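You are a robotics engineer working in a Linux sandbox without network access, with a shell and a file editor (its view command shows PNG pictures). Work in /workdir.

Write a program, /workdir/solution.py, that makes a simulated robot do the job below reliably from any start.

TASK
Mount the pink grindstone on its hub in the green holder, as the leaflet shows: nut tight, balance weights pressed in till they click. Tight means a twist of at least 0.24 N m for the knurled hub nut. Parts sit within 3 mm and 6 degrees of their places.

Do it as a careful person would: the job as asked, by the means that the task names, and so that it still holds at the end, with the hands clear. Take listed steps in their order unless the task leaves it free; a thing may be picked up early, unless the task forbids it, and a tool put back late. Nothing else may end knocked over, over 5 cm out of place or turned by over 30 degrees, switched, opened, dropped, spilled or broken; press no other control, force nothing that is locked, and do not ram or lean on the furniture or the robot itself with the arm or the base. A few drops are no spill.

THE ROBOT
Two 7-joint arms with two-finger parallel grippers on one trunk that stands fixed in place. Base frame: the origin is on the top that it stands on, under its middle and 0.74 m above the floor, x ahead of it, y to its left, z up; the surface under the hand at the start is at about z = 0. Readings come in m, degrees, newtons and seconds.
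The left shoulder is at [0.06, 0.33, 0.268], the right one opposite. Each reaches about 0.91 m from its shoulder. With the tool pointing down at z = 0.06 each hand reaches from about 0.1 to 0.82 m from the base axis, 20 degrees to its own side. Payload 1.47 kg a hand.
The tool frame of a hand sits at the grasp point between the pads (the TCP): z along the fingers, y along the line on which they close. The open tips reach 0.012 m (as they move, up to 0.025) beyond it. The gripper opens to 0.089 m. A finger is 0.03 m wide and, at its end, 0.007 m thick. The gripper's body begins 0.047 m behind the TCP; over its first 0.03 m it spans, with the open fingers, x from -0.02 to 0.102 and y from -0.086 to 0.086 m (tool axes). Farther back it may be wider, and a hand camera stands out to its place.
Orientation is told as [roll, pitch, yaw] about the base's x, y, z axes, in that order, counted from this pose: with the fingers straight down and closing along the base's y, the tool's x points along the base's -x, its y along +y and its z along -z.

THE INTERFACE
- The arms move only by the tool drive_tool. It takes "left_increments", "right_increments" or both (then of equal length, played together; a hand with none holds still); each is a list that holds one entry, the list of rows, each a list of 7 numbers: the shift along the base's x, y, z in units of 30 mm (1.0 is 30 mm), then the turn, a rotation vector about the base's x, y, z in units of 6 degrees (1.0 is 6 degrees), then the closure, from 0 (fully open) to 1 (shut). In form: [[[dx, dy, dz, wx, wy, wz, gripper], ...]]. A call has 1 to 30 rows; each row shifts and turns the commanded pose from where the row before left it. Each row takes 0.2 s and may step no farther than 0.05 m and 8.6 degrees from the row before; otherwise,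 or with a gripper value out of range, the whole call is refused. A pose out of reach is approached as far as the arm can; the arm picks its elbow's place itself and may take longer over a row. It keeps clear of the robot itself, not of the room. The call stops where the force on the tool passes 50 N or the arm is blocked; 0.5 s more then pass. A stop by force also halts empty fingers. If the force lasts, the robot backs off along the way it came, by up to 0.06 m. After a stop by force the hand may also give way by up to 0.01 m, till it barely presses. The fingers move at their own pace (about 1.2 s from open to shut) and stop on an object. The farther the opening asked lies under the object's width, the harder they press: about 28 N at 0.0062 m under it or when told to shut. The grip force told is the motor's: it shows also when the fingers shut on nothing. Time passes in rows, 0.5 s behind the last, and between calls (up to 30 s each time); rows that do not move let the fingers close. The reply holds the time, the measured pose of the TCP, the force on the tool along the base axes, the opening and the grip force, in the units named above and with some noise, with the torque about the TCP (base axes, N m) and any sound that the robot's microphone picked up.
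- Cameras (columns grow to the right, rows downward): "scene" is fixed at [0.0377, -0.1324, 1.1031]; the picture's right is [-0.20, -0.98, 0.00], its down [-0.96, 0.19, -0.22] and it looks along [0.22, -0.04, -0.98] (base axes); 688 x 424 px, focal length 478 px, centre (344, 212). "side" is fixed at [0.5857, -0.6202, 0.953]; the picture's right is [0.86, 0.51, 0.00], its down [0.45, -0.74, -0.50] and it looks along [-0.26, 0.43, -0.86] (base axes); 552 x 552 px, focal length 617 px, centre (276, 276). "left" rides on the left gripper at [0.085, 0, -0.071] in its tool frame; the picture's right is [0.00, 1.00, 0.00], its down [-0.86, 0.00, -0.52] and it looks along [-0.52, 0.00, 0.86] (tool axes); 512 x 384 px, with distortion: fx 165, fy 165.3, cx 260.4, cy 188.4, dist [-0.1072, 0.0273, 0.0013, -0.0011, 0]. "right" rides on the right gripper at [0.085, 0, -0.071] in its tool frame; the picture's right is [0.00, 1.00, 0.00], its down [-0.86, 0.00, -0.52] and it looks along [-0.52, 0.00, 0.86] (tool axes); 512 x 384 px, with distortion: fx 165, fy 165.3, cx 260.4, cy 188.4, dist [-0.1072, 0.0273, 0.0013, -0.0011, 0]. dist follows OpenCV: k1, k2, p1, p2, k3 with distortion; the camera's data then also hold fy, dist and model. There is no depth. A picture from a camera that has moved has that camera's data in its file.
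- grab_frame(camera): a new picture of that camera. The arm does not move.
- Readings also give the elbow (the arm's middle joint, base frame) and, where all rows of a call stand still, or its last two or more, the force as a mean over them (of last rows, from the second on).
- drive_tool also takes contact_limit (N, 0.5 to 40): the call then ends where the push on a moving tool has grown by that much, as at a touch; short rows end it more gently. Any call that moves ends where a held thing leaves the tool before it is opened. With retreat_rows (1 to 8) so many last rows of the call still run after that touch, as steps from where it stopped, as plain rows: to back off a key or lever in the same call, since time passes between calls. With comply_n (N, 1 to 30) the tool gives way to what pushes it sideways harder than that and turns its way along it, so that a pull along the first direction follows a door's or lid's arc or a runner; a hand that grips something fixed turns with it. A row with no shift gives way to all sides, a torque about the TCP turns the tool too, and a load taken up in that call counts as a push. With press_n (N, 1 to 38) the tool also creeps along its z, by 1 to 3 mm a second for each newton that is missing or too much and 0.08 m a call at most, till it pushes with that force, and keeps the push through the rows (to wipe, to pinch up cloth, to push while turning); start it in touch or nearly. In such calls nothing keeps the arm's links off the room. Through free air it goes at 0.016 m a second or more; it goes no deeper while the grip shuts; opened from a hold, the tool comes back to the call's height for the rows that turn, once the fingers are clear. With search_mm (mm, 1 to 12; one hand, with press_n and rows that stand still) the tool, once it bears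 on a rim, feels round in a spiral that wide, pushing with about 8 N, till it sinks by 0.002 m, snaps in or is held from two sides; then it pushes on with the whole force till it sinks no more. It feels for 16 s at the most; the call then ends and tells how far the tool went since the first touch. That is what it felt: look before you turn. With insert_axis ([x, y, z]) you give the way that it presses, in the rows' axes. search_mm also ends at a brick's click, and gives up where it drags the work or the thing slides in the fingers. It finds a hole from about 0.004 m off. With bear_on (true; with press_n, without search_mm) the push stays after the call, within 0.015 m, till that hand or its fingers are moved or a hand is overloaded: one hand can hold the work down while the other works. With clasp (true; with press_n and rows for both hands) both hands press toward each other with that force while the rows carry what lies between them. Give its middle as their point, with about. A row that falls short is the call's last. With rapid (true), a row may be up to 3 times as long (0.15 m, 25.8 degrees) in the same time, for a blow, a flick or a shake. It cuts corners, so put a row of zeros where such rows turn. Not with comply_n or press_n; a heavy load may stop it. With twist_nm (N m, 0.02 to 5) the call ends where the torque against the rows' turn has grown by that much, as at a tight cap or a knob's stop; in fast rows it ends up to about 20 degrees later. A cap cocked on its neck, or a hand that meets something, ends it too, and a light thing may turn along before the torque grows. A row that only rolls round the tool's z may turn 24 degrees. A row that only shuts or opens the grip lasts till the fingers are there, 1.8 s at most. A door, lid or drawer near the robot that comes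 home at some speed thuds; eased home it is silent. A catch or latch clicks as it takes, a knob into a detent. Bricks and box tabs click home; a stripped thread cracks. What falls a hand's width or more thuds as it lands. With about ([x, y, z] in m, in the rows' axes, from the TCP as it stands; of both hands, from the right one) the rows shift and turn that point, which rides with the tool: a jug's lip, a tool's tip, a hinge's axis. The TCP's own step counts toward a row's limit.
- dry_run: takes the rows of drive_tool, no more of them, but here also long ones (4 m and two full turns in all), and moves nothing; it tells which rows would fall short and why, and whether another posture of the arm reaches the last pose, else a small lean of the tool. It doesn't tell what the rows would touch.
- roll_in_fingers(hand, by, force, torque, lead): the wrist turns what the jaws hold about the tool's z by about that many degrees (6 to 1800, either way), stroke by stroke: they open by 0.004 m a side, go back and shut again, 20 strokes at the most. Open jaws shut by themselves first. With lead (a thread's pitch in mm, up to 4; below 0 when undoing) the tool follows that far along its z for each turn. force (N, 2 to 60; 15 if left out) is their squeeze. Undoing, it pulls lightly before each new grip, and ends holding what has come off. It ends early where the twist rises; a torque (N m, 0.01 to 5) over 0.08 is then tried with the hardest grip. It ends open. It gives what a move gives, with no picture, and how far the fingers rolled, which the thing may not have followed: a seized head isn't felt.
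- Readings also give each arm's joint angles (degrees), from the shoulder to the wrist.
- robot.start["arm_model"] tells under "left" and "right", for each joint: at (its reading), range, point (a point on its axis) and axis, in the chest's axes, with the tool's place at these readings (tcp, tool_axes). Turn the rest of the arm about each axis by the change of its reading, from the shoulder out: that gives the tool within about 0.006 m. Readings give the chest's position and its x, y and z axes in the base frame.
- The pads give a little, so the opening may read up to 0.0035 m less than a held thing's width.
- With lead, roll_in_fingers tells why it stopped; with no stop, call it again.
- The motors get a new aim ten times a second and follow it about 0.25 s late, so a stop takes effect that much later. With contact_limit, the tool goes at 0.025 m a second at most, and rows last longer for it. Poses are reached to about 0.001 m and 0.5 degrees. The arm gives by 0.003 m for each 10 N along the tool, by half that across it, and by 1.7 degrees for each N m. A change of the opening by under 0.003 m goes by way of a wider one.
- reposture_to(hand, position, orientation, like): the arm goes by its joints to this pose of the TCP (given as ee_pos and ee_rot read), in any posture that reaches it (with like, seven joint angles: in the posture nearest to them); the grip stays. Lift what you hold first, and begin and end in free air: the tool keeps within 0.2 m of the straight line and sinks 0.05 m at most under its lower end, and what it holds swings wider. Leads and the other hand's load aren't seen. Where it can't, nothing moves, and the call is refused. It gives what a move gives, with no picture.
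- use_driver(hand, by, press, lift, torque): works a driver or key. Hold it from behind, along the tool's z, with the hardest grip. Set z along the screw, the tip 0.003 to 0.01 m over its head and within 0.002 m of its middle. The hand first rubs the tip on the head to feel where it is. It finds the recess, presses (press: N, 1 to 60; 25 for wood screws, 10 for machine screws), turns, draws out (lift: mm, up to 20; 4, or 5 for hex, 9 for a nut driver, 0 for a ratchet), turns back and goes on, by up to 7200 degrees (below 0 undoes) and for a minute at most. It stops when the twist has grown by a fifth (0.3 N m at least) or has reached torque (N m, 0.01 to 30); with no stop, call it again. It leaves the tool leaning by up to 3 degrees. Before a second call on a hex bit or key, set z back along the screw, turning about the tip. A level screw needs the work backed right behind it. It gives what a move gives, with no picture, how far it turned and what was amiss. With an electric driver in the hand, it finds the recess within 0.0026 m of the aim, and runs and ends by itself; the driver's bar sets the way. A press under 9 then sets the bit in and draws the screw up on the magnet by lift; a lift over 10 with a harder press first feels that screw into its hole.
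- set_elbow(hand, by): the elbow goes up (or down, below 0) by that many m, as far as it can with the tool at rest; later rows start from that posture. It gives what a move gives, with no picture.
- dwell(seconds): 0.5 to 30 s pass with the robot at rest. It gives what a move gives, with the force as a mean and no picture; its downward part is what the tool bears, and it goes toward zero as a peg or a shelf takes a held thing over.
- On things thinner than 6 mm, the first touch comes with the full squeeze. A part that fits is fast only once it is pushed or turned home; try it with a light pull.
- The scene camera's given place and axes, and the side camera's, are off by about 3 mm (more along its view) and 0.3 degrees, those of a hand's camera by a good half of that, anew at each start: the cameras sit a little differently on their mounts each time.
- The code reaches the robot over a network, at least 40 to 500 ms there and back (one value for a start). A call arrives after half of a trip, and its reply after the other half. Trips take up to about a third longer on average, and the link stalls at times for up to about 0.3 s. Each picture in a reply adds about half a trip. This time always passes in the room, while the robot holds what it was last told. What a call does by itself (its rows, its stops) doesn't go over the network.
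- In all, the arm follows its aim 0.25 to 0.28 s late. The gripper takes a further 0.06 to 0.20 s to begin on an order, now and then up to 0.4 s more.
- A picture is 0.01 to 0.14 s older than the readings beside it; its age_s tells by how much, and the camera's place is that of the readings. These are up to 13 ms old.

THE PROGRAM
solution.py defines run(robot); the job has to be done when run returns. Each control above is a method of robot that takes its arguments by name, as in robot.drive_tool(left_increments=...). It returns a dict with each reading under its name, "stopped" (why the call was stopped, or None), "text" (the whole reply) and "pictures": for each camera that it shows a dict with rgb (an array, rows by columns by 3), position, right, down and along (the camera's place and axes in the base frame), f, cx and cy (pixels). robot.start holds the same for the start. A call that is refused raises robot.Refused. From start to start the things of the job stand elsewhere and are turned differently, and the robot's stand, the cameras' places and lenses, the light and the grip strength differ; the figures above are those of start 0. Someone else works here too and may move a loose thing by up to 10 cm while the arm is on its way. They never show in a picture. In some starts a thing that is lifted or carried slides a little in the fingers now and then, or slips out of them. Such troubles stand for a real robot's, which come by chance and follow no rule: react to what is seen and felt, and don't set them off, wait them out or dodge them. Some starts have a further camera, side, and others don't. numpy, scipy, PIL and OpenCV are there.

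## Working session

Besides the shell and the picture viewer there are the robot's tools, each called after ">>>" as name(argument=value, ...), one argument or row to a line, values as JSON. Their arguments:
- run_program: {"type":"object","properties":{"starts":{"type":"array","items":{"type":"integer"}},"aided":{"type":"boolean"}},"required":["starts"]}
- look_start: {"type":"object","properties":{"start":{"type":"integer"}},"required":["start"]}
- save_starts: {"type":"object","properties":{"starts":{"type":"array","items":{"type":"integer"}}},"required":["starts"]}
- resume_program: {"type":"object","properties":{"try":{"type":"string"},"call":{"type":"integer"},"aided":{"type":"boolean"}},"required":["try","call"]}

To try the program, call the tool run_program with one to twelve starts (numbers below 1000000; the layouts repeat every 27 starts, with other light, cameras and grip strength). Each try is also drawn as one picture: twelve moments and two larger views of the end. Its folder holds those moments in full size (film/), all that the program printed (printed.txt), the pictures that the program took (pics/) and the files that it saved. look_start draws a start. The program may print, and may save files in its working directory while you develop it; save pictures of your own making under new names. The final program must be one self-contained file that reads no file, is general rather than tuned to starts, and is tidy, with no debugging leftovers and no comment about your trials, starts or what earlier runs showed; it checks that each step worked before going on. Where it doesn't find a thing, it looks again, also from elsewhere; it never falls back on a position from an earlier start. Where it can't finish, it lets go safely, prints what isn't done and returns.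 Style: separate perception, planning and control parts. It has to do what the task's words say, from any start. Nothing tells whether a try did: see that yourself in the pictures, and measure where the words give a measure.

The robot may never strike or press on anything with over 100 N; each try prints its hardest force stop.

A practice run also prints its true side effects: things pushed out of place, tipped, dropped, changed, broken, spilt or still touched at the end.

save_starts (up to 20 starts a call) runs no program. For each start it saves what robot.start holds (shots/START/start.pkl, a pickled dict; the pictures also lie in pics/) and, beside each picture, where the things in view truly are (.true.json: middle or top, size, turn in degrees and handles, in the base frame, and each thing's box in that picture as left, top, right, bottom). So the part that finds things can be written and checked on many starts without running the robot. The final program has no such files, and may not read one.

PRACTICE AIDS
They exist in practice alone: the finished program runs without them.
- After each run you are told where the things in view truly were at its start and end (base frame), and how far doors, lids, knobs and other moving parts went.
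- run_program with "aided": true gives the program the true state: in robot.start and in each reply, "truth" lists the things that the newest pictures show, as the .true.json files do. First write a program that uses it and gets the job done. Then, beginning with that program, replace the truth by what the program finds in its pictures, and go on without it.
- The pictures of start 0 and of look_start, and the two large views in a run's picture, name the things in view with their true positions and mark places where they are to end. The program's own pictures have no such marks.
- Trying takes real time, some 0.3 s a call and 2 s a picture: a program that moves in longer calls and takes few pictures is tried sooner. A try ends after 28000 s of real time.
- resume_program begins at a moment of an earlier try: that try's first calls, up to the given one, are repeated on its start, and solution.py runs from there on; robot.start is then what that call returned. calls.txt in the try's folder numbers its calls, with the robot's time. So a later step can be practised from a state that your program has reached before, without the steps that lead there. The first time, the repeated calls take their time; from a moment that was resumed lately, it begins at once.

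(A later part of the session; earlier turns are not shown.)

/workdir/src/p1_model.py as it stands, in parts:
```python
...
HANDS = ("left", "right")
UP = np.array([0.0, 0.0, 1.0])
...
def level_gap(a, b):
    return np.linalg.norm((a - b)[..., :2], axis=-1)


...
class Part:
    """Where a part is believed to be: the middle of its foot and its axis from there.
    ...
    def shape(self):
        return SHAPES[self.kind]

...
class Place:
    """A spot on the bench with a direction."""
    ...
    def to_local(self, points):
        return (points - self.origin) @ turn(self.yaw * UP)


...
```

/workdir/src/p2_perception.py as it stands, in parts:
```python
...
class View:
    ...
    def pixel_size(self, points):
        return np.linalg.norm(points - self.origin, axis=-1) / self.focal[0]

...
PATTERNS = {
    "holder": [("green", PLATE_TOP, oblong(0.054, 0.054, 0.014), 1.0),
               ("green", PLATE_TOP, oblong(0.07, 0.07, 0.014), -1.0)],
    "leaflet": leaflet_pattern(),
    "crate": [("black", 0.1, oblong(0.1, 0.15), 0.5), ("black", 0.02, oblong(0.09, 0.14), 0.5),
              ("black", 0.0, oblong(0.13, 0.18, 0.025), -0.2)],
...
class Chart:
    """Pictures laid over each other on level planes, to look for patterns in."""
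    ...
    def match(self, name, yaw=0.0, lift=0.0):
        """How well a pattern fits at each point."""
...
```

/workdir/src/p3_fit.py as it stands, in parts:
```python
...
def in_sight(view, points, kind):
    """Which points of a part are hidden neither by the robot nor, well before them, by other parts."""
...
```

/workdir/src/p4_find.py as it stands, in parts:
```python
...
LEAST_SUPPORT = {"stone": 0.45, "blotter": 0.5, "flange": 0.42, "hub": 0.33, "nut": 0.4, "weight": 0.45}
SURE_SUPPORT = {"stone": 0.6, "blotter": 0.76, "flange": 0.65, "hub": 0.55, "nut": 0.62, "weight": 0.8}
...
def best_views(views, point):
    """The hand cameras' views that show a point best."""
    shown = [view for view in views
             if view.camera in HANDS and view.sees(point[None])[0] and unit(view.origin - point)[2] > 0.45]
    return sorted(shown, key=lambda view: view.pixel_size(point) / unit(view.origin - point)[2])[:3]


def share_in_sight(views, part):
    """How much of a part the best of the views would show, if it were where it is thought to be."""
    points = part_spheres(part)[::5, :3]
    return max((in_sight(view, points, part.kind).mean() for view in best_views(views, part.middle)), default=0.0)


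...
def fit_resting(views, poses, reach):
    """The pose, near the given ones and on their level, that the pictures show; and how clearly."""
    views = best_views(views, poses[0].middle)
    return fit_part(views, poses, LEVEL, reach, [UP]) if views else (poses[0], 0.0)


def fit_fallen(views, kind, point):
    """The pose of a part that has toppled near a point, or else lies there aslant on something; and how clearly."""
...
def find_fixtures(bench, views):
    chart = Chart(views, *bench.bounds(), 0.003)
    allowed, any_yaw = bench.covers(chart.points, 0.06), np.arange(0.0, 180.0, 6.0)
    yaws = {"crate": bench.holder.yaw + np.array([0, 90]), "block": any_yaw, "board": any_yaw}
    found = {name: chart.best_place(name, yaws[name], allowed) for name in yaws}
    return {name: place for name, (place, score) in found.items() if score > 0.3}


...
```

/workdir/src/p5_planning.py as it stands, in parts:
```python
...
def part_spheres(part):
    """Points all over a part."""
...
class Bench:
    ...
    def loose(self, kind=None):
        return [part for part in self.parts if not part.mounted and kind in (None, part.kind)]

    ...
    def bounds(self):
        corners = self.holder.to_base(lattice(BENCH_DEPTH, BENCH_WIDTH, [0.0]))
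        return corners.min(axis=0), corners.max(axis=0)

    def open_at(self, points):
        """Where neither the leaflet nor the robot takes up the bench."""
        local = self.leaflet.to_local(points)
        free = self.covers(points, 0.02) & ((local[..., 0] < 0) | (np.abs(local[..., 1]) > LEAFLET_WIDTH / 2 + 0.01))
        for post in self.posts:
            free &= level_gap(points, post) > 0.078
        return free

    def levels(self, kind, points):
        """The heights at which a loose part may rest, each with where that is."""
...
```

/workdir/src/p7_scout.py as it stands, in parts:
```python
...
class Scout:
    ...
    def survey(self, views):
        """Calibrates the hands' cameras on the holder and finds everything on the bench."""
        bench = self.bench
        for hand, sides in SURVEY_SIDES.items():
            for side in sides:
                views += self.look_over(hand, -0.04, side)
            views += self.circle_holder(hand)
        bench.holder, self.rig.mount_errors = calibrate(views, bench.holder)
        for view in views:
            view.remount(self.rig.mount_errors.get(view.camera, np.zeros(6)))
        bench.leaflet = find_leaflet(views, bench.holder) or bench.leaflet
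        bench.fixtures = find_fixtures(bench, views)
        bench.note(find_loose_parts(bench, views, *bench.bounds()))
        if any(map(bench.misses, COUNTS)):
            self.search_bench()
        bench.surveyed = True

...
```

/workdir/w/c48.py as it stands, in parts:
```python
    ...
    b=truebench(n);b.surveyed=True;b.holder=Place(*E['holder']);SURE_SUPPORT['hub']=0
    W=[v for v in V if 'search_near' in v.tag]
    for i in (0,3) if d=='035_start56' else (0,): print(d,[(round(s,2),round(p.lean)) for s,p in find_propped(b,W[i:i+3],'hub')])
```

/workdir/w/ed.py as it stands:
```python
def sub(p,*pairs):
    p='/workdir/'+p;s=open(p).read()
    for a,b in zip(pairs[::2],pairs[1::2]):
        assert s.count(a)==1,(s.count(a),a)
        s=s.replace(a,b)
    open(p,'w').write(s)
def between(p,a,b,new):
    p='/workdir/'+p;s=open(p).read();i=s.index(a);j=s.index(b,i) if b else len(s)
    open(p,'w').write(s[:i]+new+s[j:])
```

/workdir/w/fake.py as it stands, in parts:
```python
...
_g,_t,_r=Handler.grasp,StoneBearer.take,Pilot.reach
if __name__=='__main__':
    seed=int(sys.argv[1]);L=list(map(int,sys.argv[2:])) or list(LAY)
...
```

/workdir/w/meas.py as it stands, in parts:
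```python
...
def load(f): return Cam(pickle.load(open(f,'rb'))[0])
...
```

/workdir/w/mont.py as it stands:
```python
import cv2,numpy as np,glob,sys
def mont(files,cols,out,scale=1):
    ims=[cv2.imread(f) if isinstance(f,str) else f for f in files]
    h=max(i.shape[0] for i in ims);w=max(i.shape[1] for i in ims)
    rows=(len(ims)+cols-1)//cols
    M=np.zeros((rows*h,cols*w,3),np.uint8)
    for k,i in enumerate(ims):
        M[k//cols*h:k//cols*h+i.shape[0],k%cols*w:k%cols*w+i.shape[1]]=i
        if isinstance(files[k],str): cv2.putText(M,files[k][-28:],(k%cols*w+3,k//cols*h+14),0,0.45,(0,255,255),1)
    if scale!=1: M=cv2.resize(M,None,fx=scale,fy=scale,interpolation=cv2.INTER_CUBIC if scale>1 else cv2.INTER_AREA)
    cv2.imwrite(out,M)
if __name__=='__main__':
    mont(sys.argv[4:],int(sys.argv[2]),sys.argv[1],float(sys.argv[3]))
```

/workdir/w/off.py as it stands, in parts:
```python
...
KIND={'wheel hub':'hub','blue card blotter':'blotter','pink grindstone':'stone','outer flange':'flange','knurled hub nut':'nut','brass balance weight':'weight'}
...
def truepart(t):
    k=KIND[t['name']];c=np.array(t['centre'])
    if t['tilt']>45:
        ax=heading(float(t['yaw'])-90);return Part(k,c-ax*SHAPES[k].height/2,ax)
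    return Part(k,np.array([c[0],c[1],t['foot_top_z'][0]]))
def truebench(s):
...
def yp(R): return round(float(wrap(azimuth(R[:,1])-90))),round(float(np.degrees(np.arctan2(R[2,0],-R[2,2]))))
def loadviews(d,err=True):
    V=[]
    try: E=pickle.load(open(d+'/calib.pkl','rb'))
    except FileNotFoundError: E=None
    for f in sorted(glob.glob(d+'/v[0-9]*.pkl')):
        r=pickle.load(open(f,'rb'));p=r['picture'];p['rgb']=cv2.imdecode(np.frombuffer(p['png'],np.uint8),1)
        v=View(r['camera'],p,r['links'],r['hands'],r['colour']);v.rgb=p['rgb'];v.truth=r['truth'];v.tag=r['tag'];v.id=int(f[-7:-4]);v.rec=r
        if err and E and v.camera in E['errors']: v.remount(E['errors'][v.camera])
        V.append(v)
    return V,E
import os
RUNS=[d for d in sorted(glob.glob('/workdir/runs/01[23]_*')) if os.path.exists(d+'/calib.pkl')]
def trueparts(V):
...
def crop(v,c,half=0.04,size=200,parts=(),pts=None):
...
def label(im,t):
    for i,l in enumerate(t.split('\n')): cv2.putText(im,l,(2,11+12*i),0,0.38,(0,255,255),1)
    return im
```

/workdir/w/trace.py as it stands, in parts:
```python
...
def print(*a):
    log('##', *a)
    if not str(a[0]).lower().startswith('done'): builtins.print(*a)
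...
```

```bash
cd /workdir/w; cat > c41.py <<'EOF'
from off import *
def groups(V):
    i=0
    while i<len(V):
        t=V[i].tag;key='search_near' if 'search_near' in t else 'search_bench' if 'search_bench' in t else None
        if not key: i+=1;continue
        j=i
        while j<len(V) and key in V[j].tag and (key=='search_bench' and 'search_near' not in V[j].tag and (j==i or V[j-1].camera!='scene') or key=='search_near' and j<i+3): j+=1
        yield key,[v for v in V[i:j] if v.camera in HANDS];i=j
def truths(vs):
    T=[]
    for v in vs:
        for t in v.truth or []:
            if t['name'] in KIND and all(np.linalg.norm(np.subtract(t['centre'],u['centre']))>0.002 or t['name']!=u['name'] for u in T): T.append(t)
    return T
def setup(d):
    n=int(d.split('start')[1])%27
    V,E=loadviews(d)
    b0=truebench(n);b0.surveyed=True;b0.holder=Place(*E['holder']);b0.fixtures=find_fixtures(b0,V[:16])
    b0.posts=[np.zeros(3)]+[np.array([x,y,0]) for x in(.06,.01) for y in (.33,-.33)]
    return V,b0
def one(d):
    V,b0=setup(d);done=[];R=[]
    for key,vs in groups(V):
        T=truths(vs);c=np.mean([v.origin for v in vs],0)*[1,1,0]
        sig=np.sum([t['centre'] for t in T],0) if T else np.zeros(3)
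        if any(k==key and (key=='search_bench' or level_gap(c,c2)<0.05) and np.linalg.norm(sig-s)<0.01 for k,c2,s in done) or sum(k==key and level_gap(c,c2)<0.08 for k,c2,s in done)>=(2 if key=='search_bench' else 4): continue
        done.append((key,c,sig))
        b=replace(b0,parts=[truepart(t) for t in T])
        for p,t in zip(b.parts,T): p.mounted=level_gap(p.foot,b.holder.origin)<0.003 and t['tilt']<4
        for v in vs: v.screens=[p for p in b.parts if p.mounted or p.kind=='stone']
        chart=Chart(vs,*((c-0.18,c+0.18) if key=='search_near' else b.bounds()),0.002);allowed=b.open_at(chart.points)
        for kind in ('hub','nut','flange','blotter','weight'):
            peaks=[]
            for height, level in b.levels(kind, chart.points):
                score = np.max([chart.match(name, lift=height) for name in (kind, "lying " + kind) if name in PATTERNS], axis=0)
                peaks += [(point + height * UP, value) for point, value in chart.peaks(np.where(allowed & level, score, -1))]
            for rank,(point,value) in enumerate(sorted(peaks,key=lambda p:-p[1])[:14]):
                if any(level_gap(point,p.middle)<p.shape.radius+0.004 and p.kind!=kind and p.kind!='stone' for p in b.loose()): continue
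                part,s=fit_resting(vs,[Part(kind,point)],0.009)
                if s<SURE_SUPPORT[kind] or kind=='blotter':
                    f,m=fit_fallen(vs,kind,point)
                    if m-0.04>s: part,s=f,m-0.04
                if s>LEAST_SUPPORT[kind]-0.05 and share_in_sight(vs,part)>0.5 and b.open_at(part.middle):
                    err=min([np.linalg.norm(part.middle-t['centre']) for t in T if KIND[t['name']]==kind],default=1)
                    R.append(dict(d=d,key=key,ids=[v.id for v in vs],kind=kind,foot=part.foot,axis=part.axis,s=s,value=value,rank=rank,err=err,local=b.holder.to_local(part.middle),n=len(best_views(vs,part.middle)),
                      px=min(v.pixel_size(part.middle) for v in best_views(vs,part.middle))))
    pickle.dump(R,open(f'/workdir/w/cand_{d[-11:]}.pkl','wb'));print(d,len(done),len(R),flush=True)
if __name__=='__main__':
  for a in sys.argv[1:]:
    for d in sorted(glob.glob('/workdir/runs/'+a)): one(d)
EOF
export OMP_NUM_THREADS=1; (time python3 c41.py '037_start7*' '035_*' > c41a.txt 2>&1 &) ; time python3 c41.py '037_start6*' '036_*' > c41b.txt 2>&1; cat c41a.txt c41b.txt
```

```text
Still running in the background as job /tmp/bash_jobs.1000/a76141ebcf8a (pid 11388).
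```

```bash
cd /workdir/w; cat c41a.txt c41b.txt
```

```text
/workdir/runs/037_start70 13 60
/workdir/runs/037_start71 7 29
/workdir/runs/037_start72 18 58
/workdir/runs/035_start54 7 39
/workdir/runs/035_start55 9 38
/workdir/runs/035_start56 14 52
/workdir/runs/035_start57 5 17
/workdir/runs/035_start58 5 14
/workdir/runs/035_start61 4 18
/workdir/runs/037_start66 18 45
/workdir/runs/037_start67 33 81
/workdir/runs/037_start69 30 94
/workdir/runs/036_start55 4 18
```

```bash
cd /workdir/w; cat > c42.py <<'EOF'
from c41 import *
R=[r for f in sorted(glob.glob('cand_*.pkl')) for r in pickle.load(open(f,'rb'))]
for kind in ('hub','nut','flange','blotter','weight'):
    K=[r for r in R if r['kind']==kind]
    for name,S in (('true',[r for r in K if r['err']<0.008]),('near',[r for r in K if 0.008<=r['err']<0.04]),('false',[r for r in K if r['err']>=0.04 and r['s']>LEAST_SUPPORT[kind]])):
        for key in ('search_near','search_bench'):
            Q=[r for r in S if r['key']==key]
            if Q: print(kind,name,key[7:],len(Q),'s',np.percentile([r['s'] for r in Q],[0,10,50,90,100]).round(2),'v',np.percentile([r['value'] for r in Q],[0,10,50,90,100]).round(2),'n',np.bincount([r['n'] for r in Q],minlength=4)[1:],'px',(np.percentile([r['px'] for r in Q],[0,50,100])*1000).round(1))
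EOF
python3 c42.py
```

```text
hub true near 21 s [0.29 0.34 0.39 0.63 0.65] v [0.2  0.22 0.36 0.86 0.92] n [ 0  7 14] px [1.2 1.4 1.7]
hub true bench 6 s [0.34 0.37 0.49 0.55 0.56] v [0.23 0.27 0.35 0.56 0.56] n [0 1 5] px [1.4 1.5 1.9]
hub near near 9 s [0.28 0.3  0.34 0.52 0.53] v [0.26 0.32 0.41 0.54 0.67] n [3 4 2] px [1.1 1.5 2. ]
hub near bench 1 s [0.34 0.34 0.34 0.34 0.34] v [0.34 0.34 0.34 0.34 0.34] n [0 0 1] px [2. 2. 2.]
hub false near 21 s [0.33 0.34 0.39 0.45 0.47] v [0.2  0.23 0.36 0.43 0.58] n [14  6  1] px [0.9 1.4 2.3]
hub false bench 5 s [0.34 0.35 0.37 0.37 0.38] v [0.36 0.36 0.49 0.55 0.56] n [3 2 0] px [1.7 2.4 2.6]
nut true near 44 s [0.49 0.6  0.67 0.72 0.8 ] v [0.37 0.58 0.79 0.91 0.97] n [ 5 17 22] px [1.  1.5 1.8]
nut true bench 9 s [0.55 0.56 0.65 0.69 0.69] v [0.57 0.6  0.7  0.79 0.86] n [0 2 7] px [1.6 1.7 1.7]
nut near near 4 s [0.36 0.39 0.47 0.51 0.51] v [0.26 0.27 0.34 0.48 0.52] n [3 0 1] px [1.2 1.5 1.8]
nut false near 21 s [0.4  0.41 0.46 0.57 0.66] v [0.22 0.3  0.54 0.65 0.82] n [15  3  3] px [1.4 1.5 2. ]
nut false bench 4 s [0.48 0.49 0.5  0.51 0.52] v [0.35 0.35 0.37 0.4  0.42] n [3 1 0] px [1.9 2.1 2.2]
flange true near 38 s [0.56 0.77 0.79 0.83 0.85] v [0.39 0.7  0.96 1.12 1.21] n [ 3  9 26] px [1.  1.5 1.8]
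flange true bench 9 s [0.75 0.75 0.76 0.82 0.84] v [0.88 0.89 0.92 0.96 1.03] n [0 0 9] px [1.6 1.7 1.8]
flange near near 1 s [0.49 0.49 0.49 0.49 0.49] v [0.27 0.27 0.27 0.27 0.27] n [0 1 0] px [1.7 1.7 1.7]
flange false near 2 s [0.64 0.65 0.69 0.73 0.74] v [0.81 0.82 0.86 0.9  0.91] n [0 0 2] px [1.5 1.5 1.6]
blotter true near 93 s [0.54 0.7  0.84 0.88 0.9 ] v [0.27 0.42 0.64 0.96 0.97] n [ 9 27 57] px [1.3 1.4 1.7]
blotter true bench 30 s [0.82 0.83 0.85 0.88 0.89] v [0.21 0.23 0.91 0.94 0.96] n [ 0  0 30] px [1.5 1.6 1.8]
blotter near near 7 s [0.67 0.68 0.76 0.86 0.86] v [0.51 0.52 0.85 0.93 0.93] n [7 0 0] px [1.4 1.7 1.8]
weight true near 120 s [0.48 0.63 0.79 0.83 0.88] v [0.24 0.48 0.92 0.97 0.98] n [13 39 68] px [1.  1.5 1.9]
weight true bench 28 s [0.52 0.7  0.77 0.81 0.84] v [0.56 0.67 0.91 0.95 0.96] n [ 0  1 27] px [1.6 1.7 1.9]
weight near near 1 s [0.41 0.41 0.41 0.41 0.41] v [0.32 0.32 0.32 0.32 0.32] n [0 0 1] px [1. 1. 1.]
weight false near 4 s [0.52 0.54 0.6  0.75 0.82] v [0.32 0.43 0.79 0.93 0.95] n [0 2 2] px [1.4 1.5 1.5]
weight false bench 1 s [0.71 0.71 0.71 0.71 0.71] v [0.21 0.21 0.21 0.21 0.21] n [1 0 0] px [2.9 2.9 2.9]
```

```bash
cd /workdir/w; cat mont.py; cat > c43.py <<'EOF'
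from c41 import *
from functools import cache
R=[r for f in sorted(glob.glob('cand_*.pkl')) for r in pickle.load(open(f,'rb'))]
LV=cache(lambda d:{v.id:v for v in loadviews(d)[0]})
kind=sys.argv[1];ims=[]
for r in R:
    if r['kind']!=kind or not eval(sys.argv[2]): continue
    p=Part(kind,r['foot'],r['axis']);vs=best_views([LV(r['d'])[i] for i in r['ids']],p.middle)
    pts=part_spheres(p)[::5,:3]
    vs=sorted(vs,key=lambda v:-in_sight(v,pts,kind).mean())
    for v in vs[:1]: ims.append(label(crop(v,p.middle,0.07,160,[p]),f"{r['d'][-11:]} {v.id} {p.lean:.0f}\ns{r['s']:.2f} v{r['value']:.2f} e{r['err']*1000:.0f}\n"+' '.join('%.1f'%in_sight(w,pts,kind).mean() for w in vs)))
print(len(ims))
n=8;ims+=[np.zeros_like(ims[0])]*(-len(ims)%n)
cv2.imwrite('m.png',np.vstack([np.hstack(ims[i:i+n]) for i in range(0,len(ims),n)]))
EOF
python3 c43.py hub "r['s']<0.55 and (r['err']<0.04 or r['s']>0.33)"
```

```text
import cv2,numpy as np,glob,sys
def mont(files,cols,out,scale=1):
    ims=[cv2.imread(f) if isinstance(f,str) else f for f in files]
    h=max(i.shape[0] for i in ims);w=max(i.shape[1] for i in ims)
    rows=(len(ims)+cols-1)//cols
    M=np.zeros((rows*h,cols*w,3),np.uint8)
    for k,i in enumerate(ims):
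        M[k//cols*h:k//cols*h+i.shape[0],k%cols*w:k%cols*w+i.shape[1]]=i
        if isinstance(files[k],str): cv2.putText(M,files[k][-28:],(k%cols*w+3,k//cols*h+14),0,0.45,(0,255,255),1)
    if scale!=1: M=cv2.resize(M,None,fx=scale,fy=scale,interpolation=cv2.INTER_CUBIC if scale>1 else cv2.INTER_AREA)
    cv2.imwrite(out,M)
if __name__=='__main__':
    mont(sys.argv[4:],int(sys.argv[2]),sys.argv[1],float(sys.argv[3]))bash: 11649 Killed                     python3 c43.py hub "r['s']<0.55 and (r['err']<0.04 or r['s']>0.33)"
```

View /workdir/w/m.png

```text
The path /workdir/w/m.png does not exist. Please provide a valid path.
```

```bash
cd /workdir/w; python3 - <<'EOF'
from ed import *
sub('w/off.py',"def loadviews(d,err=True):","def loadviews(d,err=True,ids=None):","        r=pickle.load(open(f,'rb'));p=r['picture']","        if ids is not None and int(f[-7:-4]) not in ids: continue\n        r=pickle.load(open(f,'rb'));p=r['picture']")
sub('w/c43.py',"[LV(r['d'])[i] for i in r['ids']]","loadviews(r['d'],ids=r['ids'])[0]")
EOF
cat c41b.txt; python3 c43.py hub "r['s']<0.55 and (r['err']<0.04 or r['s']>0.33)"
```

```text
/workdir/runs/037_start66 18 45
/workdir/runs/037_start67 33 81
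/workdir/runs/037_start69 30 94
/workdir/runs/036_start55 4 18
55
```

View /workdir/w/m.png

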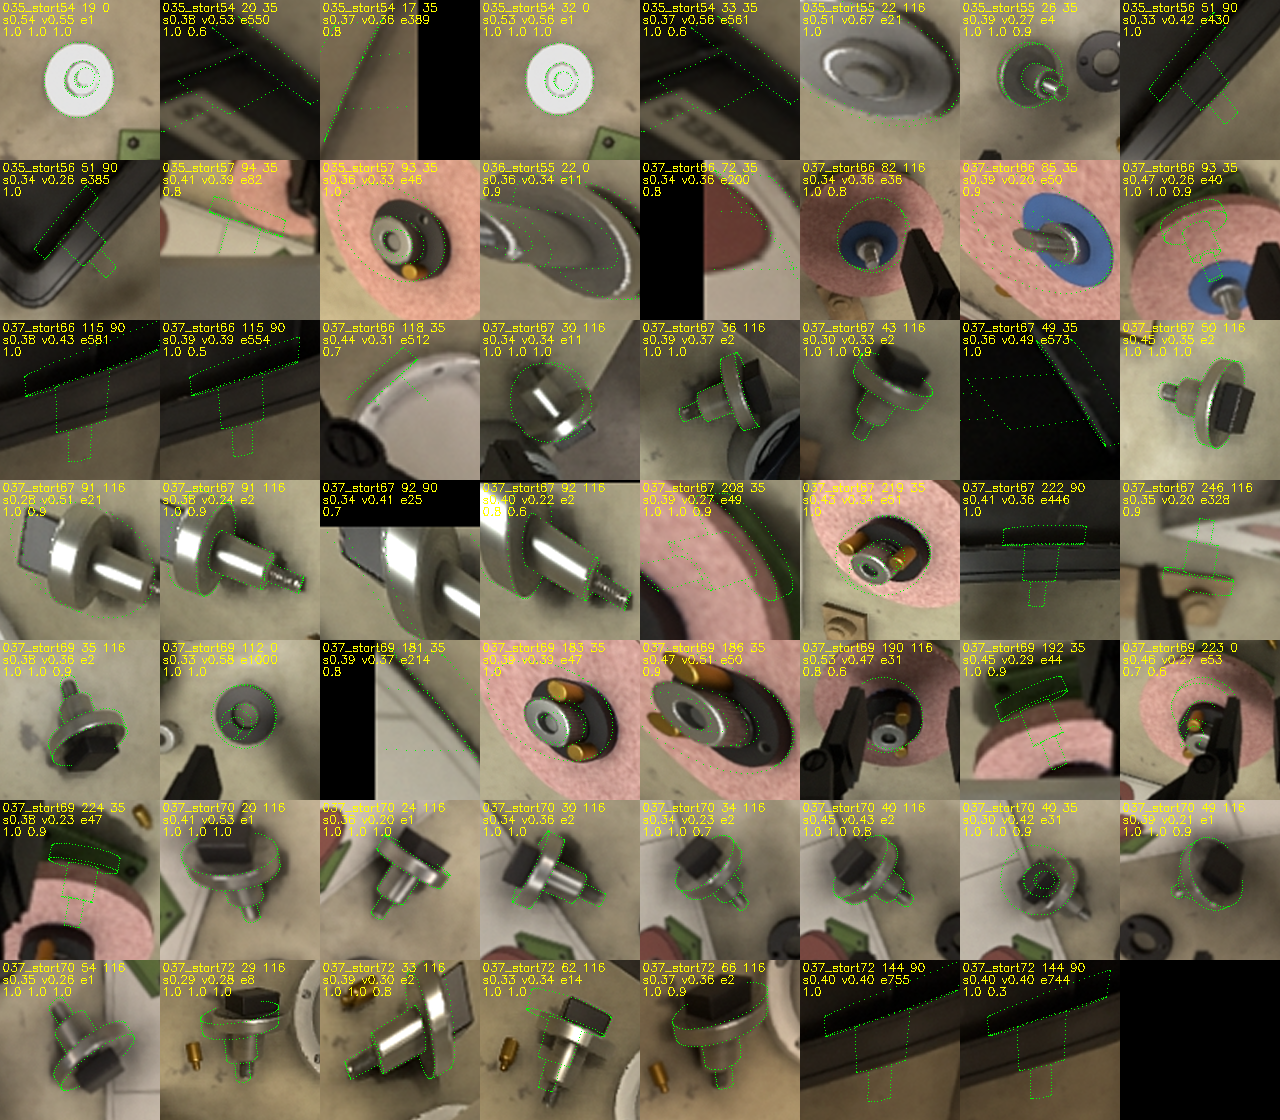

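```bash
cd /workdir; pkill -f c41.py; grep -n "grasp" runs/037_start72/log.txt | head -40; cat w/trace.py | head -40
```

```text
50:>> grasp [hub [ 313.3 -320.4    0. ] ax [0. 0.]; right [ 313. -320.  177.] yaw -180 pitch 0 c0.3; hub [-0.   0.  53.9] ax [0. 0.]]
52:   view 16 right persist/mount_hub/fetch/take_up/grasp
57:   view 17 right persist/mount_hub/fetch/take_up/grasp
67:   view 18 left persist/mount_hub/fetch/take_up/grasp/expect/lose/search_for/search_near/look_from
71:   view 19 left persist/mount_hub/fetch/take_up/grasp/expect/lose/search_for/search_near/look_from
74:   view 20 left persist/mount_hub/fetch/take_up/grasp/expect/lose/search_for/search_near/look_from
83:>> grasp [hub [ 273.  -374.8    0. ] ax [0. 0.]; left [ 291. -344.  180.] yaw 60 pitch 15 c0.5; hub [-12.7   0.   55.7] ax [14.8  0. ]]
85:   view 21 left persist/mount_hub/fetch/take_up/grasp
90:   view 22 left persist/mount_hub/fetch/take_up/grasp
98:<< grasp True
372:>> grasp [hub [ 134.3 -411.7   36.1] ax [29.2 42.4]; left [ 237. -263.  115.] yaw 55 pitch 55 c4.5; hub [37.3  0.  40.6] ax [-49.9   0. ]]
374:   view 67 left persist/mount_hub/set_aside/take_up/grasp
377:<< grasp False
379:>> grasp [hub [ 134.  -410.7   36.1] ax [31.3 40.9]; left [ 244. -267.  115.] yaw 53 pitch 55 c8.3; hub [37.3  0.  40.6] ax [-49.9   0. ]]
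381:   view 68 left persist/mount_hub/set_aside/take_up/grasp
384:<< grasp False
387:>> grasp [hub [ 134.1 -410.7   36.1] ax [31.5 40.7]; left [ 253. -257.  115.] yaw 52 pitch 58 c7.8; hub [36.5  0.  42.8] ax [-48.6   0. ]]
389:   view 69 left persist/mount_hub/set_aside/take_up/grasp
392:<< grasp False
394:>> grasp [hub [ 134.  -410.5   36.1] ax [31.5 40.7]; left [ 253. -257.  115.] yaw 52 pitch 58 c11.7; hub [36.5  0.  42.8] ax [-48.6   0. ]]
396:   view 70 left persist/mount_hub/set_aside/take_up/grasp
399:<< grasp False
477:>> grasp [hub [ 179.8 -414.3   36.1] ax [-49.7 -13.6]; right [ 224. -402.  127.] yaw 15 pitch 32 c10.7; hub [-9.3  0.  -1.6] ax [30.4  0. ]]
479:   view 83 right persist/mount_hub/set_aside/take_up/grasp
485:   view 84 left persist/mount_hub/set_aside/take_up/grasp/expect/lose/search_for/search_near/look_from
489:   view 85 right persist/mount_hub/set_aside/take_up/grasp/expect/lose/search_for/search_near/look_from
492:   view 86 right persist/mount_hub/set_aside/take_up/grasp/expect/lose/search_for/search_near/look_from

def _tr(kind, near):
    T = [t for t in DBG['truth'] or [] if KIND.get(t['name']) == kind]
    if not T: return ''
    t = min(T, key=lambda t: np.linalg.norm(t['centre'] - near))
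    return f"ERR {((near - t['centre']) * 1000).round(1)} tilt {t['tilt']} yaw {t['yaw']}"
def _ps(p): return f"{p.kind} {(p.foot * 1000).round(1)} ax {np.degrees(p.axis[:2]).round(1)}"
def _wrapfit(name):
    f = globals()[name]
    def _w(*a, **k):
        r = f(*a, **k)
        who = traceback.extract_stack()[-2].name
        if who not in ('find_parts', 'fit_resting', 'fit_held', 'fit_stacked') and not (who in ('strayed', '<listcomp>') and r[1] > 0.8 * LEAST_SUPPORT[r[0].kind]):
            log('   FIT', who, _ps(r[0]), 's%.2f' % r[1], _tr(r[0].kind, r[0].middle))
        return r
    globals()[name] = _w
for _n in ('fit_resting', 'fit_held', 'fit_stacked', 'fit_part'): _wrapfit(_n)
def _show(x):
    if isinstance(x, Part): return _ps(x)
    if isinstance(x, Stance): return f"{x.hand} {(x.position * 1000).round()} yaw {wrap(azimuth(x.rotation[:, 1]) - 90):.0f} pitch {np.degrees(np.arctan2(x.rotation[2, 0], -x.rotation[2, 2])):.0f} c{x.cost:.1f}"
    if isinstance(x, (list, tuple)): return '[' + '; '.join(map(_show, x)) + ']'
    if isinstance(x, View): return 'v%d' % x.id
    if isinstance(x, (float, np.floating)): return '%.4f' % x
    return str(x) if isinstance(x, (str, int, bool, np.bool_, np.ndarray, Cradle, type(None))) else '.'
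def _wrapm(cls, name, before=True):
    f = getattr(cls, name) if cls else globals()[name]
    def _w(*a, **k):
        if before: log('>>', name, _show(a[1:]))
        r = f(*a, **k)
        if r is not None: log('<<', name, _show(r))
        return r
    setattr(cls, name, _w) if cls else globals().__setitem__(name, _w)
for _c, _ns in ((Handler, 'grasp set_aside nudge release press'), (Rig, 'feel_way'), (Scout, 'search_near search_bench'), (Bench, 'note'), (StoneBearer, 'take'), (Job, 'inspect inspect_weight inspect_nut press_home')):
    for _n in _ns.split(): _wrapm(_c, _n)
for _c, _ns in ((Handler, 'rise'), (None, 'find_holes')):
    for _n in _ns.split(): _wrapm(_c, _n, False)
_cal = calibrate
def calibrate(views, holder):
    r = _cal(views, holder); log('CALIB', r)
    pickle.dump(dict(holder=(r[0].origin, r[0].yaw), errors=r[1]), open('calib.pkl', 'wb'))
```

```bash
cd /workdir; sed -n 366,384p runs/037_start72/log.txt | cut -c1-260; sed -n 472,484p runs/037_start72/log.txt | cut -c1-260; cat src/p6_control.py
```

```text
>> note [[hub [ 134.3 -411.7   36.1] ax [29.2 42.4]; flange [ 132.7 -229.     0. ] ax [0. 0.]; weight [ 198.2 -397.1    6. ] ax [-31.  -48.2]]]
## Setback: no hand could take up the hub at [ 0.153 -0.401  0.021].
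>> set_aside [hub [ 134.3 -411.7   36.1] ax [29.2 42.4]]
   cpu 102.7
    533.7 repos r  [ 238.5 -395.6  388.3] [0.2, 0.1, 159.8] F [-0.4, 0.3, 0.2] Mz -0.03 w 0.0397 0.0 dq1 
    536.0 repos l  [ 236.8 -262.9  115.6] [0.3, 55.3, 55.5] F [-0.2, -0.2, 0.8] Mz -0.04 w 0.0391 0.0 dq1 
>> grasp [hub [ 134.3 -411.7   36.1] ax [29.2 42.4]; left [ 237. -263.  115.] yaw 55 pitch 55 c4.5; hub [37.3  0.  40.6] ax [-49.9   0. ]]
    537.3 dwell l  [ 236.6 -262.6  115.5] [0.3, 55.3, 55.5] F [0.0, 0.5, -0.3] Mz 0.0 w 0.0391 0.0  
   view 67 left persist/mount_hub/set_aside/take_up/grasp
   SHARE hub 1.00
   FIT confirm hub [ 134.  -410.7   36.1] ax [31.3 40.9] s0.42 ERR [0.9 0.9 1. ] tilt 117 yaw 147.0
<< grasp False
    540.1 repos l  [ 243.5 -267.1  115.2] [0.4, 55.6, 53.1] F [-0.2, 0.4, 0.3] Mz 0.02 w 0.0391 0.1 dq2 
>> grasp [hub [ 134.  -410.7   36.1] ax [31.3 40.9]; left [ 244. -267.  115.] yaw 53 pitch 55 c8.3; hub [37.3  0.  40.6] ax [-49.9   0. ]]
    541.4 dwell l  [ 243.6 -267.2  115.5] [0.3, 55.6, 53.1] F [0.1, 0.1, -0.5] Mz 0.0 w 0.0391 0.0  
   view 68 left persist/mount_hub/set_aside/take_up/grasp
   SHARE hub 1.00
   FIT confirm hub [ 134.1 -410.7   36.1] ax [31.5 40.7] s0.44 ERR [1.1 0.8 1. ] tilt 117 yaw 147.0
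<< grasp False
>> note [[hub [ 179.8 -414.3   36.1] ax [-49.7 -13.6]; stone [ 533.8 -245.7   30. ] ax [0. 0.]; blotter [299.9 -33.2  20. ] ax [0. 0.]; blotter [207.4  -6.3  20. ] ax [0. 0.]; flange [ 133.2 -229.2    0. ] ax [0. 0.]; nut [151.4 -93.9  -0. ] ax [0. 0.]; weight
>> set_aside [hub [ 179.8 -414.3   36.1] ax [-49.7 -13.6]]
   cpu 164.6
    699.4 drive r  [ 466.  -113.1  192.2] [0.0, 5.2, 105.0] F [-0.2, 0.5, -0.6] Mz 0.0 w 0.0725 0.1  
    701.5 repos r  [ 223.7 -402.3  126.6] [0.0, 32.0, 15.0] F [0.8, 0.2, -0.9] Mz -0.01 w 0.0725 0.1 dq0 
>> grasp [hub [ 179.8 -414.3   36.1] ax [-49.7 -13.6]; right [ 224. -402.  127.] yaw 15 pitch 32 c10.7; hub [-9.3  0.  -1.6] ax [30.4  0. ]]
    702.7 dwell r  [ 224.2 -402.1  126.9] [0.0, 32.1, 15.2] F [0.2, 0.8, 0.2] Mz 0.01 w 0.0725 0.1  
   view 83 right persist/mount_hub/set_aside/take_up/grasp
   SHARE hub 1.00
   FIT confirm hub [ 181.1 -414.2   36.1] ax [-50.1 -12. ] s0.10 ERR [ -1.  -34.4   1. ] tilt 117 yaw 147.0
>> search_near [[ 0.1499 -0.4225  0.021 ]]
    705.4 repos l  [ 196.6 -145.3  161.7] [-0.2, 4.8, 105.1] F [-0.5, -0.2, -0.1] Mz -0.02 w 0.0391 0.0 dq7 
    706.6 dwell l  [ 196.7 -144.9  162.1] [-0.2, 5.0, 105.1] F [-0.5, -0.6, -0.4] Mz 0.06 w 0.0391 0.1  


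# ======================================================================================
# Control: the robot's moves and readings
# ======================================================================================

ROW_SECONDS, ROW_SHIFT, ROW_TURN, MOST_ROWS = 0.2, 0.03, 6.0, 30
LOST_TOUCH = "the held thing left the tool"


def eased(count):
    """Shares of a way, row by row, that start and end gently and then rest for a row."""
    share = np.append(np.arange(1, count + 1) / count, 1.0)
    return share * share * (3 - 2 * share)


class Rig:
    """The robot with its latest readings."""

    def __init__(self, robot):
        self.robot, self.state = robot, robot.start
        self.chains = {hand: Chain(robot.start, hand) for hand in HANDS}
        self.asked_opening = {hand: self.opening(hand) for hand in HANDS}
        self.mounts = {hand: self.mount(hand, robot.start["pictures"][hand]) for hand in HANDS}
        self.mount_errors, self.bench_colours = {}, {}
        self.sounds = []

    def position(self, hand):
        return np.array(self.state[hand + "_ee_pos"])

    def rotation(self, hand):
        return Rotation.from_euler("xyz", self.state[hand + "_ee_rot"], degrees=True).as_matrix() @ TOOL_DOWN

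    def pose(self, hand):
        return self.position(hand), self.rotation(hand)

    def opening(self, hand):
        return float(np.clip(self.state[hand + "_gripper_width"], 0, FULL_OPENING))

    def grip_force(self, hand):
        return self.state[hand + "_gripper_force"]

    def force(self, hand):
        return np.array(self.state[hand + "_contact_force"])

    def joints(self):
        return {hand: np.array(self.state[hand + "_joint angles"]) for hand in HANDS}

    def stance(self, hand):
        return Stance(hand, *self.pose(hand), self.joints()[hand])

    def call(self, control, **arguments):
        """Calls a control, keeps its readings and sounds, and gives its reply."""
        reply = getattr(self.robot, control)(**arguments)
        self.state = {**self.state, **reply}
        self.sounds += [line for line in reply["text"].splitlines() if line.startswith("heard")]
        return reply

    def mount(self, hand, picture):
        """The place and the axes of a hand's camera in the tool's axes."""
        position, rotation = self.pose(hand)
        return np.array([picture["position"] - position] + [picture[axis] for axis in CAMERA_AXES]) @ rotation

    def view(self, camera, picture):
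        if camera in HANDS:
            position, rotation = self.pose(camera)
            offset, *axes = self.mounts[camera] @ rotation.T
            picture = {**picture, **dict(zip(CAMERA_AXES, axes)), "position": position + offset}
        links = np.vstack([MAST] + [np.vstack([self.chains[hand].column, self.chains[hand].links(joints)[0]])
                                    for hand, joints in self.joints().items()])
        hands = [(*self.pose(hand), hand_boxes(self.opening(hand), self.opening(hand))) for hand in HANDS]
        view = View(camera, picture, links, hands, self.bench_colours.get(camera))
        self.bench_colours[camera] = view.bench_colour
        view.remount(self.mount_errors.get(camera, np.zeros(6)))
        return view

    def look(self, *cameras):
        """New views, taken with the arms at rest."""
        self.rest()
        return [self.view(camera, self.call("grab_frame", camera=camera)["pictures"][camera]) for camera in cameras]

    def rest(self, seconds=0.5):
        self.call("dwell", seconds=seconds)

    def rows(self, hand, positions, rotations):
        """The rows that take a hand from where it is through the given poses."""
        positions = np.vstack([self.position(hand), positions])
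        rotations = np.concatenate([self.rotation(hand)[None], rotations])
        turns = Rotation.from_matrix(rotations[1:] @ rotations[:-1].transpose(0, 2, 1)).as_rotvec(degrees=True)
        closure = np.full(len(turns), 1 - self.asked_opening[hand] / FULL_OPENING)
        return np.column_stack([np.diff(positions, axis=0) / ROW_SHIFT, turns / ROW_TURN, closure]).tolist()

    def follow(self, paths, **options):
        """Takes each hand along its path of poses; gives the reason if that was stopped."""
        rows = {hand: self.rows(hand, *path) for hand, path in paths.items()}
        for first in range(0, len(next(iter(rows.values()))), MOST_ROWS):
            batch = {hand + "_increments": [rows[hand][first:first + MOST_ROWS]] for hand in rows}
            stopped = self.call("drive_tool", **batch, **options)["stopped"]
            if stopped:
                return stopped
        return None

    def line(self, hand, position, rotation, shares):
        start, axes = self.pose(hand)
        twist = np.zeros(3) if rotation is None else Rotation.from_matrix(rotation @ axes.T).as_rotvec(degrees=True)
        return start + np.outer(shares, position - start), turn(np.outer(shares, twist)) @ axes

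    def move(self, hand, position, rotation=None, speed=0.1, **options):
        """A straight move that starts and ends gently."""
        angle = 0.0 if rotation is None else Rotation.from_matrix(rotation @ self.rotation(hand).T).magnitude()
        count = max(np.linalg.norm(position - self.position(hand)) / (speed * ROW_SECONDS), np.degrees(angle) / 4.5)
        return self.follow({hand: self.line(hand, position, rotation, eased(int(count) + 2))}, **options)

    def align(self, hand, position, rotation, speed=0.1, **options):
        """A move, and further ones that take out what the arm has lagged behind."""
        for _ in range(3):
            stopped = self.move(hand, position, rotation, speed, **options)
            if stopped or np.linalg.norm((position - self.position(hand)) * [1, 1, 0.6]) < 0.0008:
                break
        return stopped

    def shift(self, hand, way, **options):
        return self.move(hand, self.position(hand) + way, **options)

    def move_both(self, ways, speed, **options):
        """Shifts both hands together, each by its own way."""
        shares = eased(int(max(map(np.linalg.norm, ways.values())) / (speed * ROW_SECONDS)) + 2)
        return self.follow({hand: self.line(hand, self.position(hand) + ways[hand], None, np.append(shares, 1.0))
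                            for hand in HANDS}, **options)

    def carrying(self, centre, way, twist, speed):
        """The paths on which both hands move as one body that shifts by a way and turns about a centre."""
        shares = eased(int(max(np.linalg.norm(way) / (speed * ROW_SECONDS), np.linalg.norm(twist) / 2.5)) + 2)
        turns, centres = turn(np.outer(shares, twist)), centre + np.outer(shares, way)
        return {hand: (centres + turns @ (self.position(hand) - centre), turns @ self.rotation(hand)) for hand in HANDS}

    def feel(self, hands, way, force, speed=0.008):
        """Moves hands at an even pace till a touch; gives the reason if that was stopped."""
        count = int(np.linalg.norm(way) / (speed * ROW_SECONDS)) + 1
        shares = np.arange(1, count + 1) / count
        paths = {hand: self.line(hand, self.position(hand) + way, None, shares) for hand in hands}
        return self.follow(paths, contact_limit=force)

    def stand(self, hand, count, **options):
        """Rows that do not move."""
        return self.follow({hand: self.line(hand, self.position(hand), None, np.ones(count))}, **options)

    def set_opening(self, hand, opening):
        opening = float(np.clip(opening, 0, FULL_OPENING))
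        if abs(opening - self.asked_opening[hand]) > 1e-4:
            self.asked_opening[hand] = opening
            self.stand(hand, 1)

    def screw(self, hand, torque):
        """Rolls a nut down its thread till something stops it; tells whether that was the torque."""
        for _ in range(5):
            stopped = self.call("roll_in_fingers", hand=hand, by=1800, force=20, torque=torque,
                                lead=THREAD_LEAD_MM)["stopped"]
            if stopped:
                break
        self.asked_opening[hand] = self.opening(hand)
        return "rose to the torque" in (stopped or "")

    def heard_click(self):
        """Whether a catch has snapped in, and not popped out again, since the sounds were cleared."""
        catches = [sound for sound in self.sounds if "snap" in sound or "pop" in sound]
        return bool(catches) and catches[-1].rfind("snap") > catches[-1].rfind("pop")

    def reaches(self, poses):
        """Whether the robot itself finds straight moves of the hands to their poses within its reach."""
        rows = {hand + "_increments": [self.rows(hand, *self.line(hand, *pose, np.linspace(0.1, 1, 10)))]
                for hand, pose in poses.items()}
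        return "every row is in reach" in self.robot.dry_run(**rows)["text"]

    def reposture(self, stance):
        """Goes to a stance by the joints; tells whether the robot took that on."""
        hand = stance.hand
        angles = Rotation.from_matrix(stance.rotation @ TOOL_DOWN).as_euler("xyz", degrees=True)
        try:
            self.call("reposture_to", hand=hand, position=stance.position.tolist(),
                      orientation=angles.tolist(), like=stance.joints.tolist())
        except self.robot.Refused:
            return False
        return True

    def feel_way(self, stance):
        """Takes the tool slowly along the way that the joints would make to a stance, till any touch."""
        joints = self.joints()[stance.hand]
        count = int(np.abs(stance.joints - joints).sum() / 2.5) + 2
        positions, rotations, _, _ = self.chains[stance.hand].forward(np.linspace(joints, stance.joints, count))
        positions += np.linspace(self.position(stance.hand) - positions[0], stance.position - positions[-1], count)
        self.follow({stance.hand: (positions, rotations)}, contact_limit=10)
        return True

    def is_at(self, stance):
        return (np.linalg.norm(self.position(stance.hand) - stance.position) < 0.005
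                and alike(self.stance(stance.hand), stance))


class Pilot:
    """Takes the arms from stance to stance, and keeps track of what they hold."""

    def __init__(self, rig, planner):
        self.rig, self.planner = rig, planner
        self.held = dict.fromkeys(HANDS)
        self.last_felt, self.trail, self.slipped_kinds = rig.joints(), [], set()

    def reach(self, goal, other_stays=False):
        """Goes to a stance; tells whether the hand got there."""
        hand, rig = goal.hand, self.rig
        for travel in (rig.reposture, rig.feel_way):
            idle = self.planner.arm_spheres(other(hand), rig.joints()[other(hand)])
            routes = self.planner.routes(rig.stance(hand), goal, rig.opening(hand), self.held[hand],
                                         idle if other_stays else idle[:0])
            for route in itertools.islice(routes, 6):
                swept = self.planner.arm_spheres(hand, sweep([stance.joints for stance in [rig.stance(hand)] + route]))
                if (other_stays or self.make_way(other(hand), swept)) and travel(route[0]):
                    for before, stance in zip(route, route[1:]):
                        self.check_hold(hand)
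                        if not (rig.is_at(before) and travel(stance)):
                            break
                    self.check_hold(hand)
                    if rig.is_at(goal):
                        return True
                    break
        return False

    def reach_any(self, stances, other_stays=False):
        """Goes to the cheapest of the stances that can be reached; gives it, or None."""
        ranked = by_cost(stances, self.rig.joints())
        return next((stance for stance in ranked[:5] if self.reach(stance, other_stays)), None)

    def holds(self, hand):
        """Whether the fingers still press on something as wide as the held part."""
        return abs(self.rig.opening(hand) - self.held[hand].span) < 0.0036 and self.rig.grip_force(hand) > 1.5

    def check_hold(self, hand):
        """If the held part is gone, keeps the tool's way from where it was last felt as its trail."""
        joints = self.rig.joints()[hand]
        if self.held[hand] and not self.holds(hand):
            self.trail = list(self.rig.chains[hand].forward(sweep([self.last_felt[hand], joints]))[0])
            self.slipped_kinds.add(self.held[hand].kind)
            raise Setback(f"the {self.held[hand].kind} slipped out of the {hand} hand")
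        self.last_felt[hand] = joints

    def make_way(self, hand, needed):
        """Moves an idle arm aside if it is near the space that the other one needs; tells whether that is free."""
        def room(stance):
            return min(sphere_gaps(self.planner.arm_spheres(hand, stance.joints), needed).min(), 0.12)

        needed = np.vstack([needed, needed - [0, 0, 0.1, 0]])
        present = room(self.rig.stance(hand))
        if present < 0.05:
            self.reach_any([replace(rest, cost=rest.cost - 30 * room(rest)) for rest in self.planner.rests(hand)
                            if room(rest) > max(present + 0.01, -0.02)], other_stays=True)
        return room(self.rig.stance(hand)) > -0.025
```

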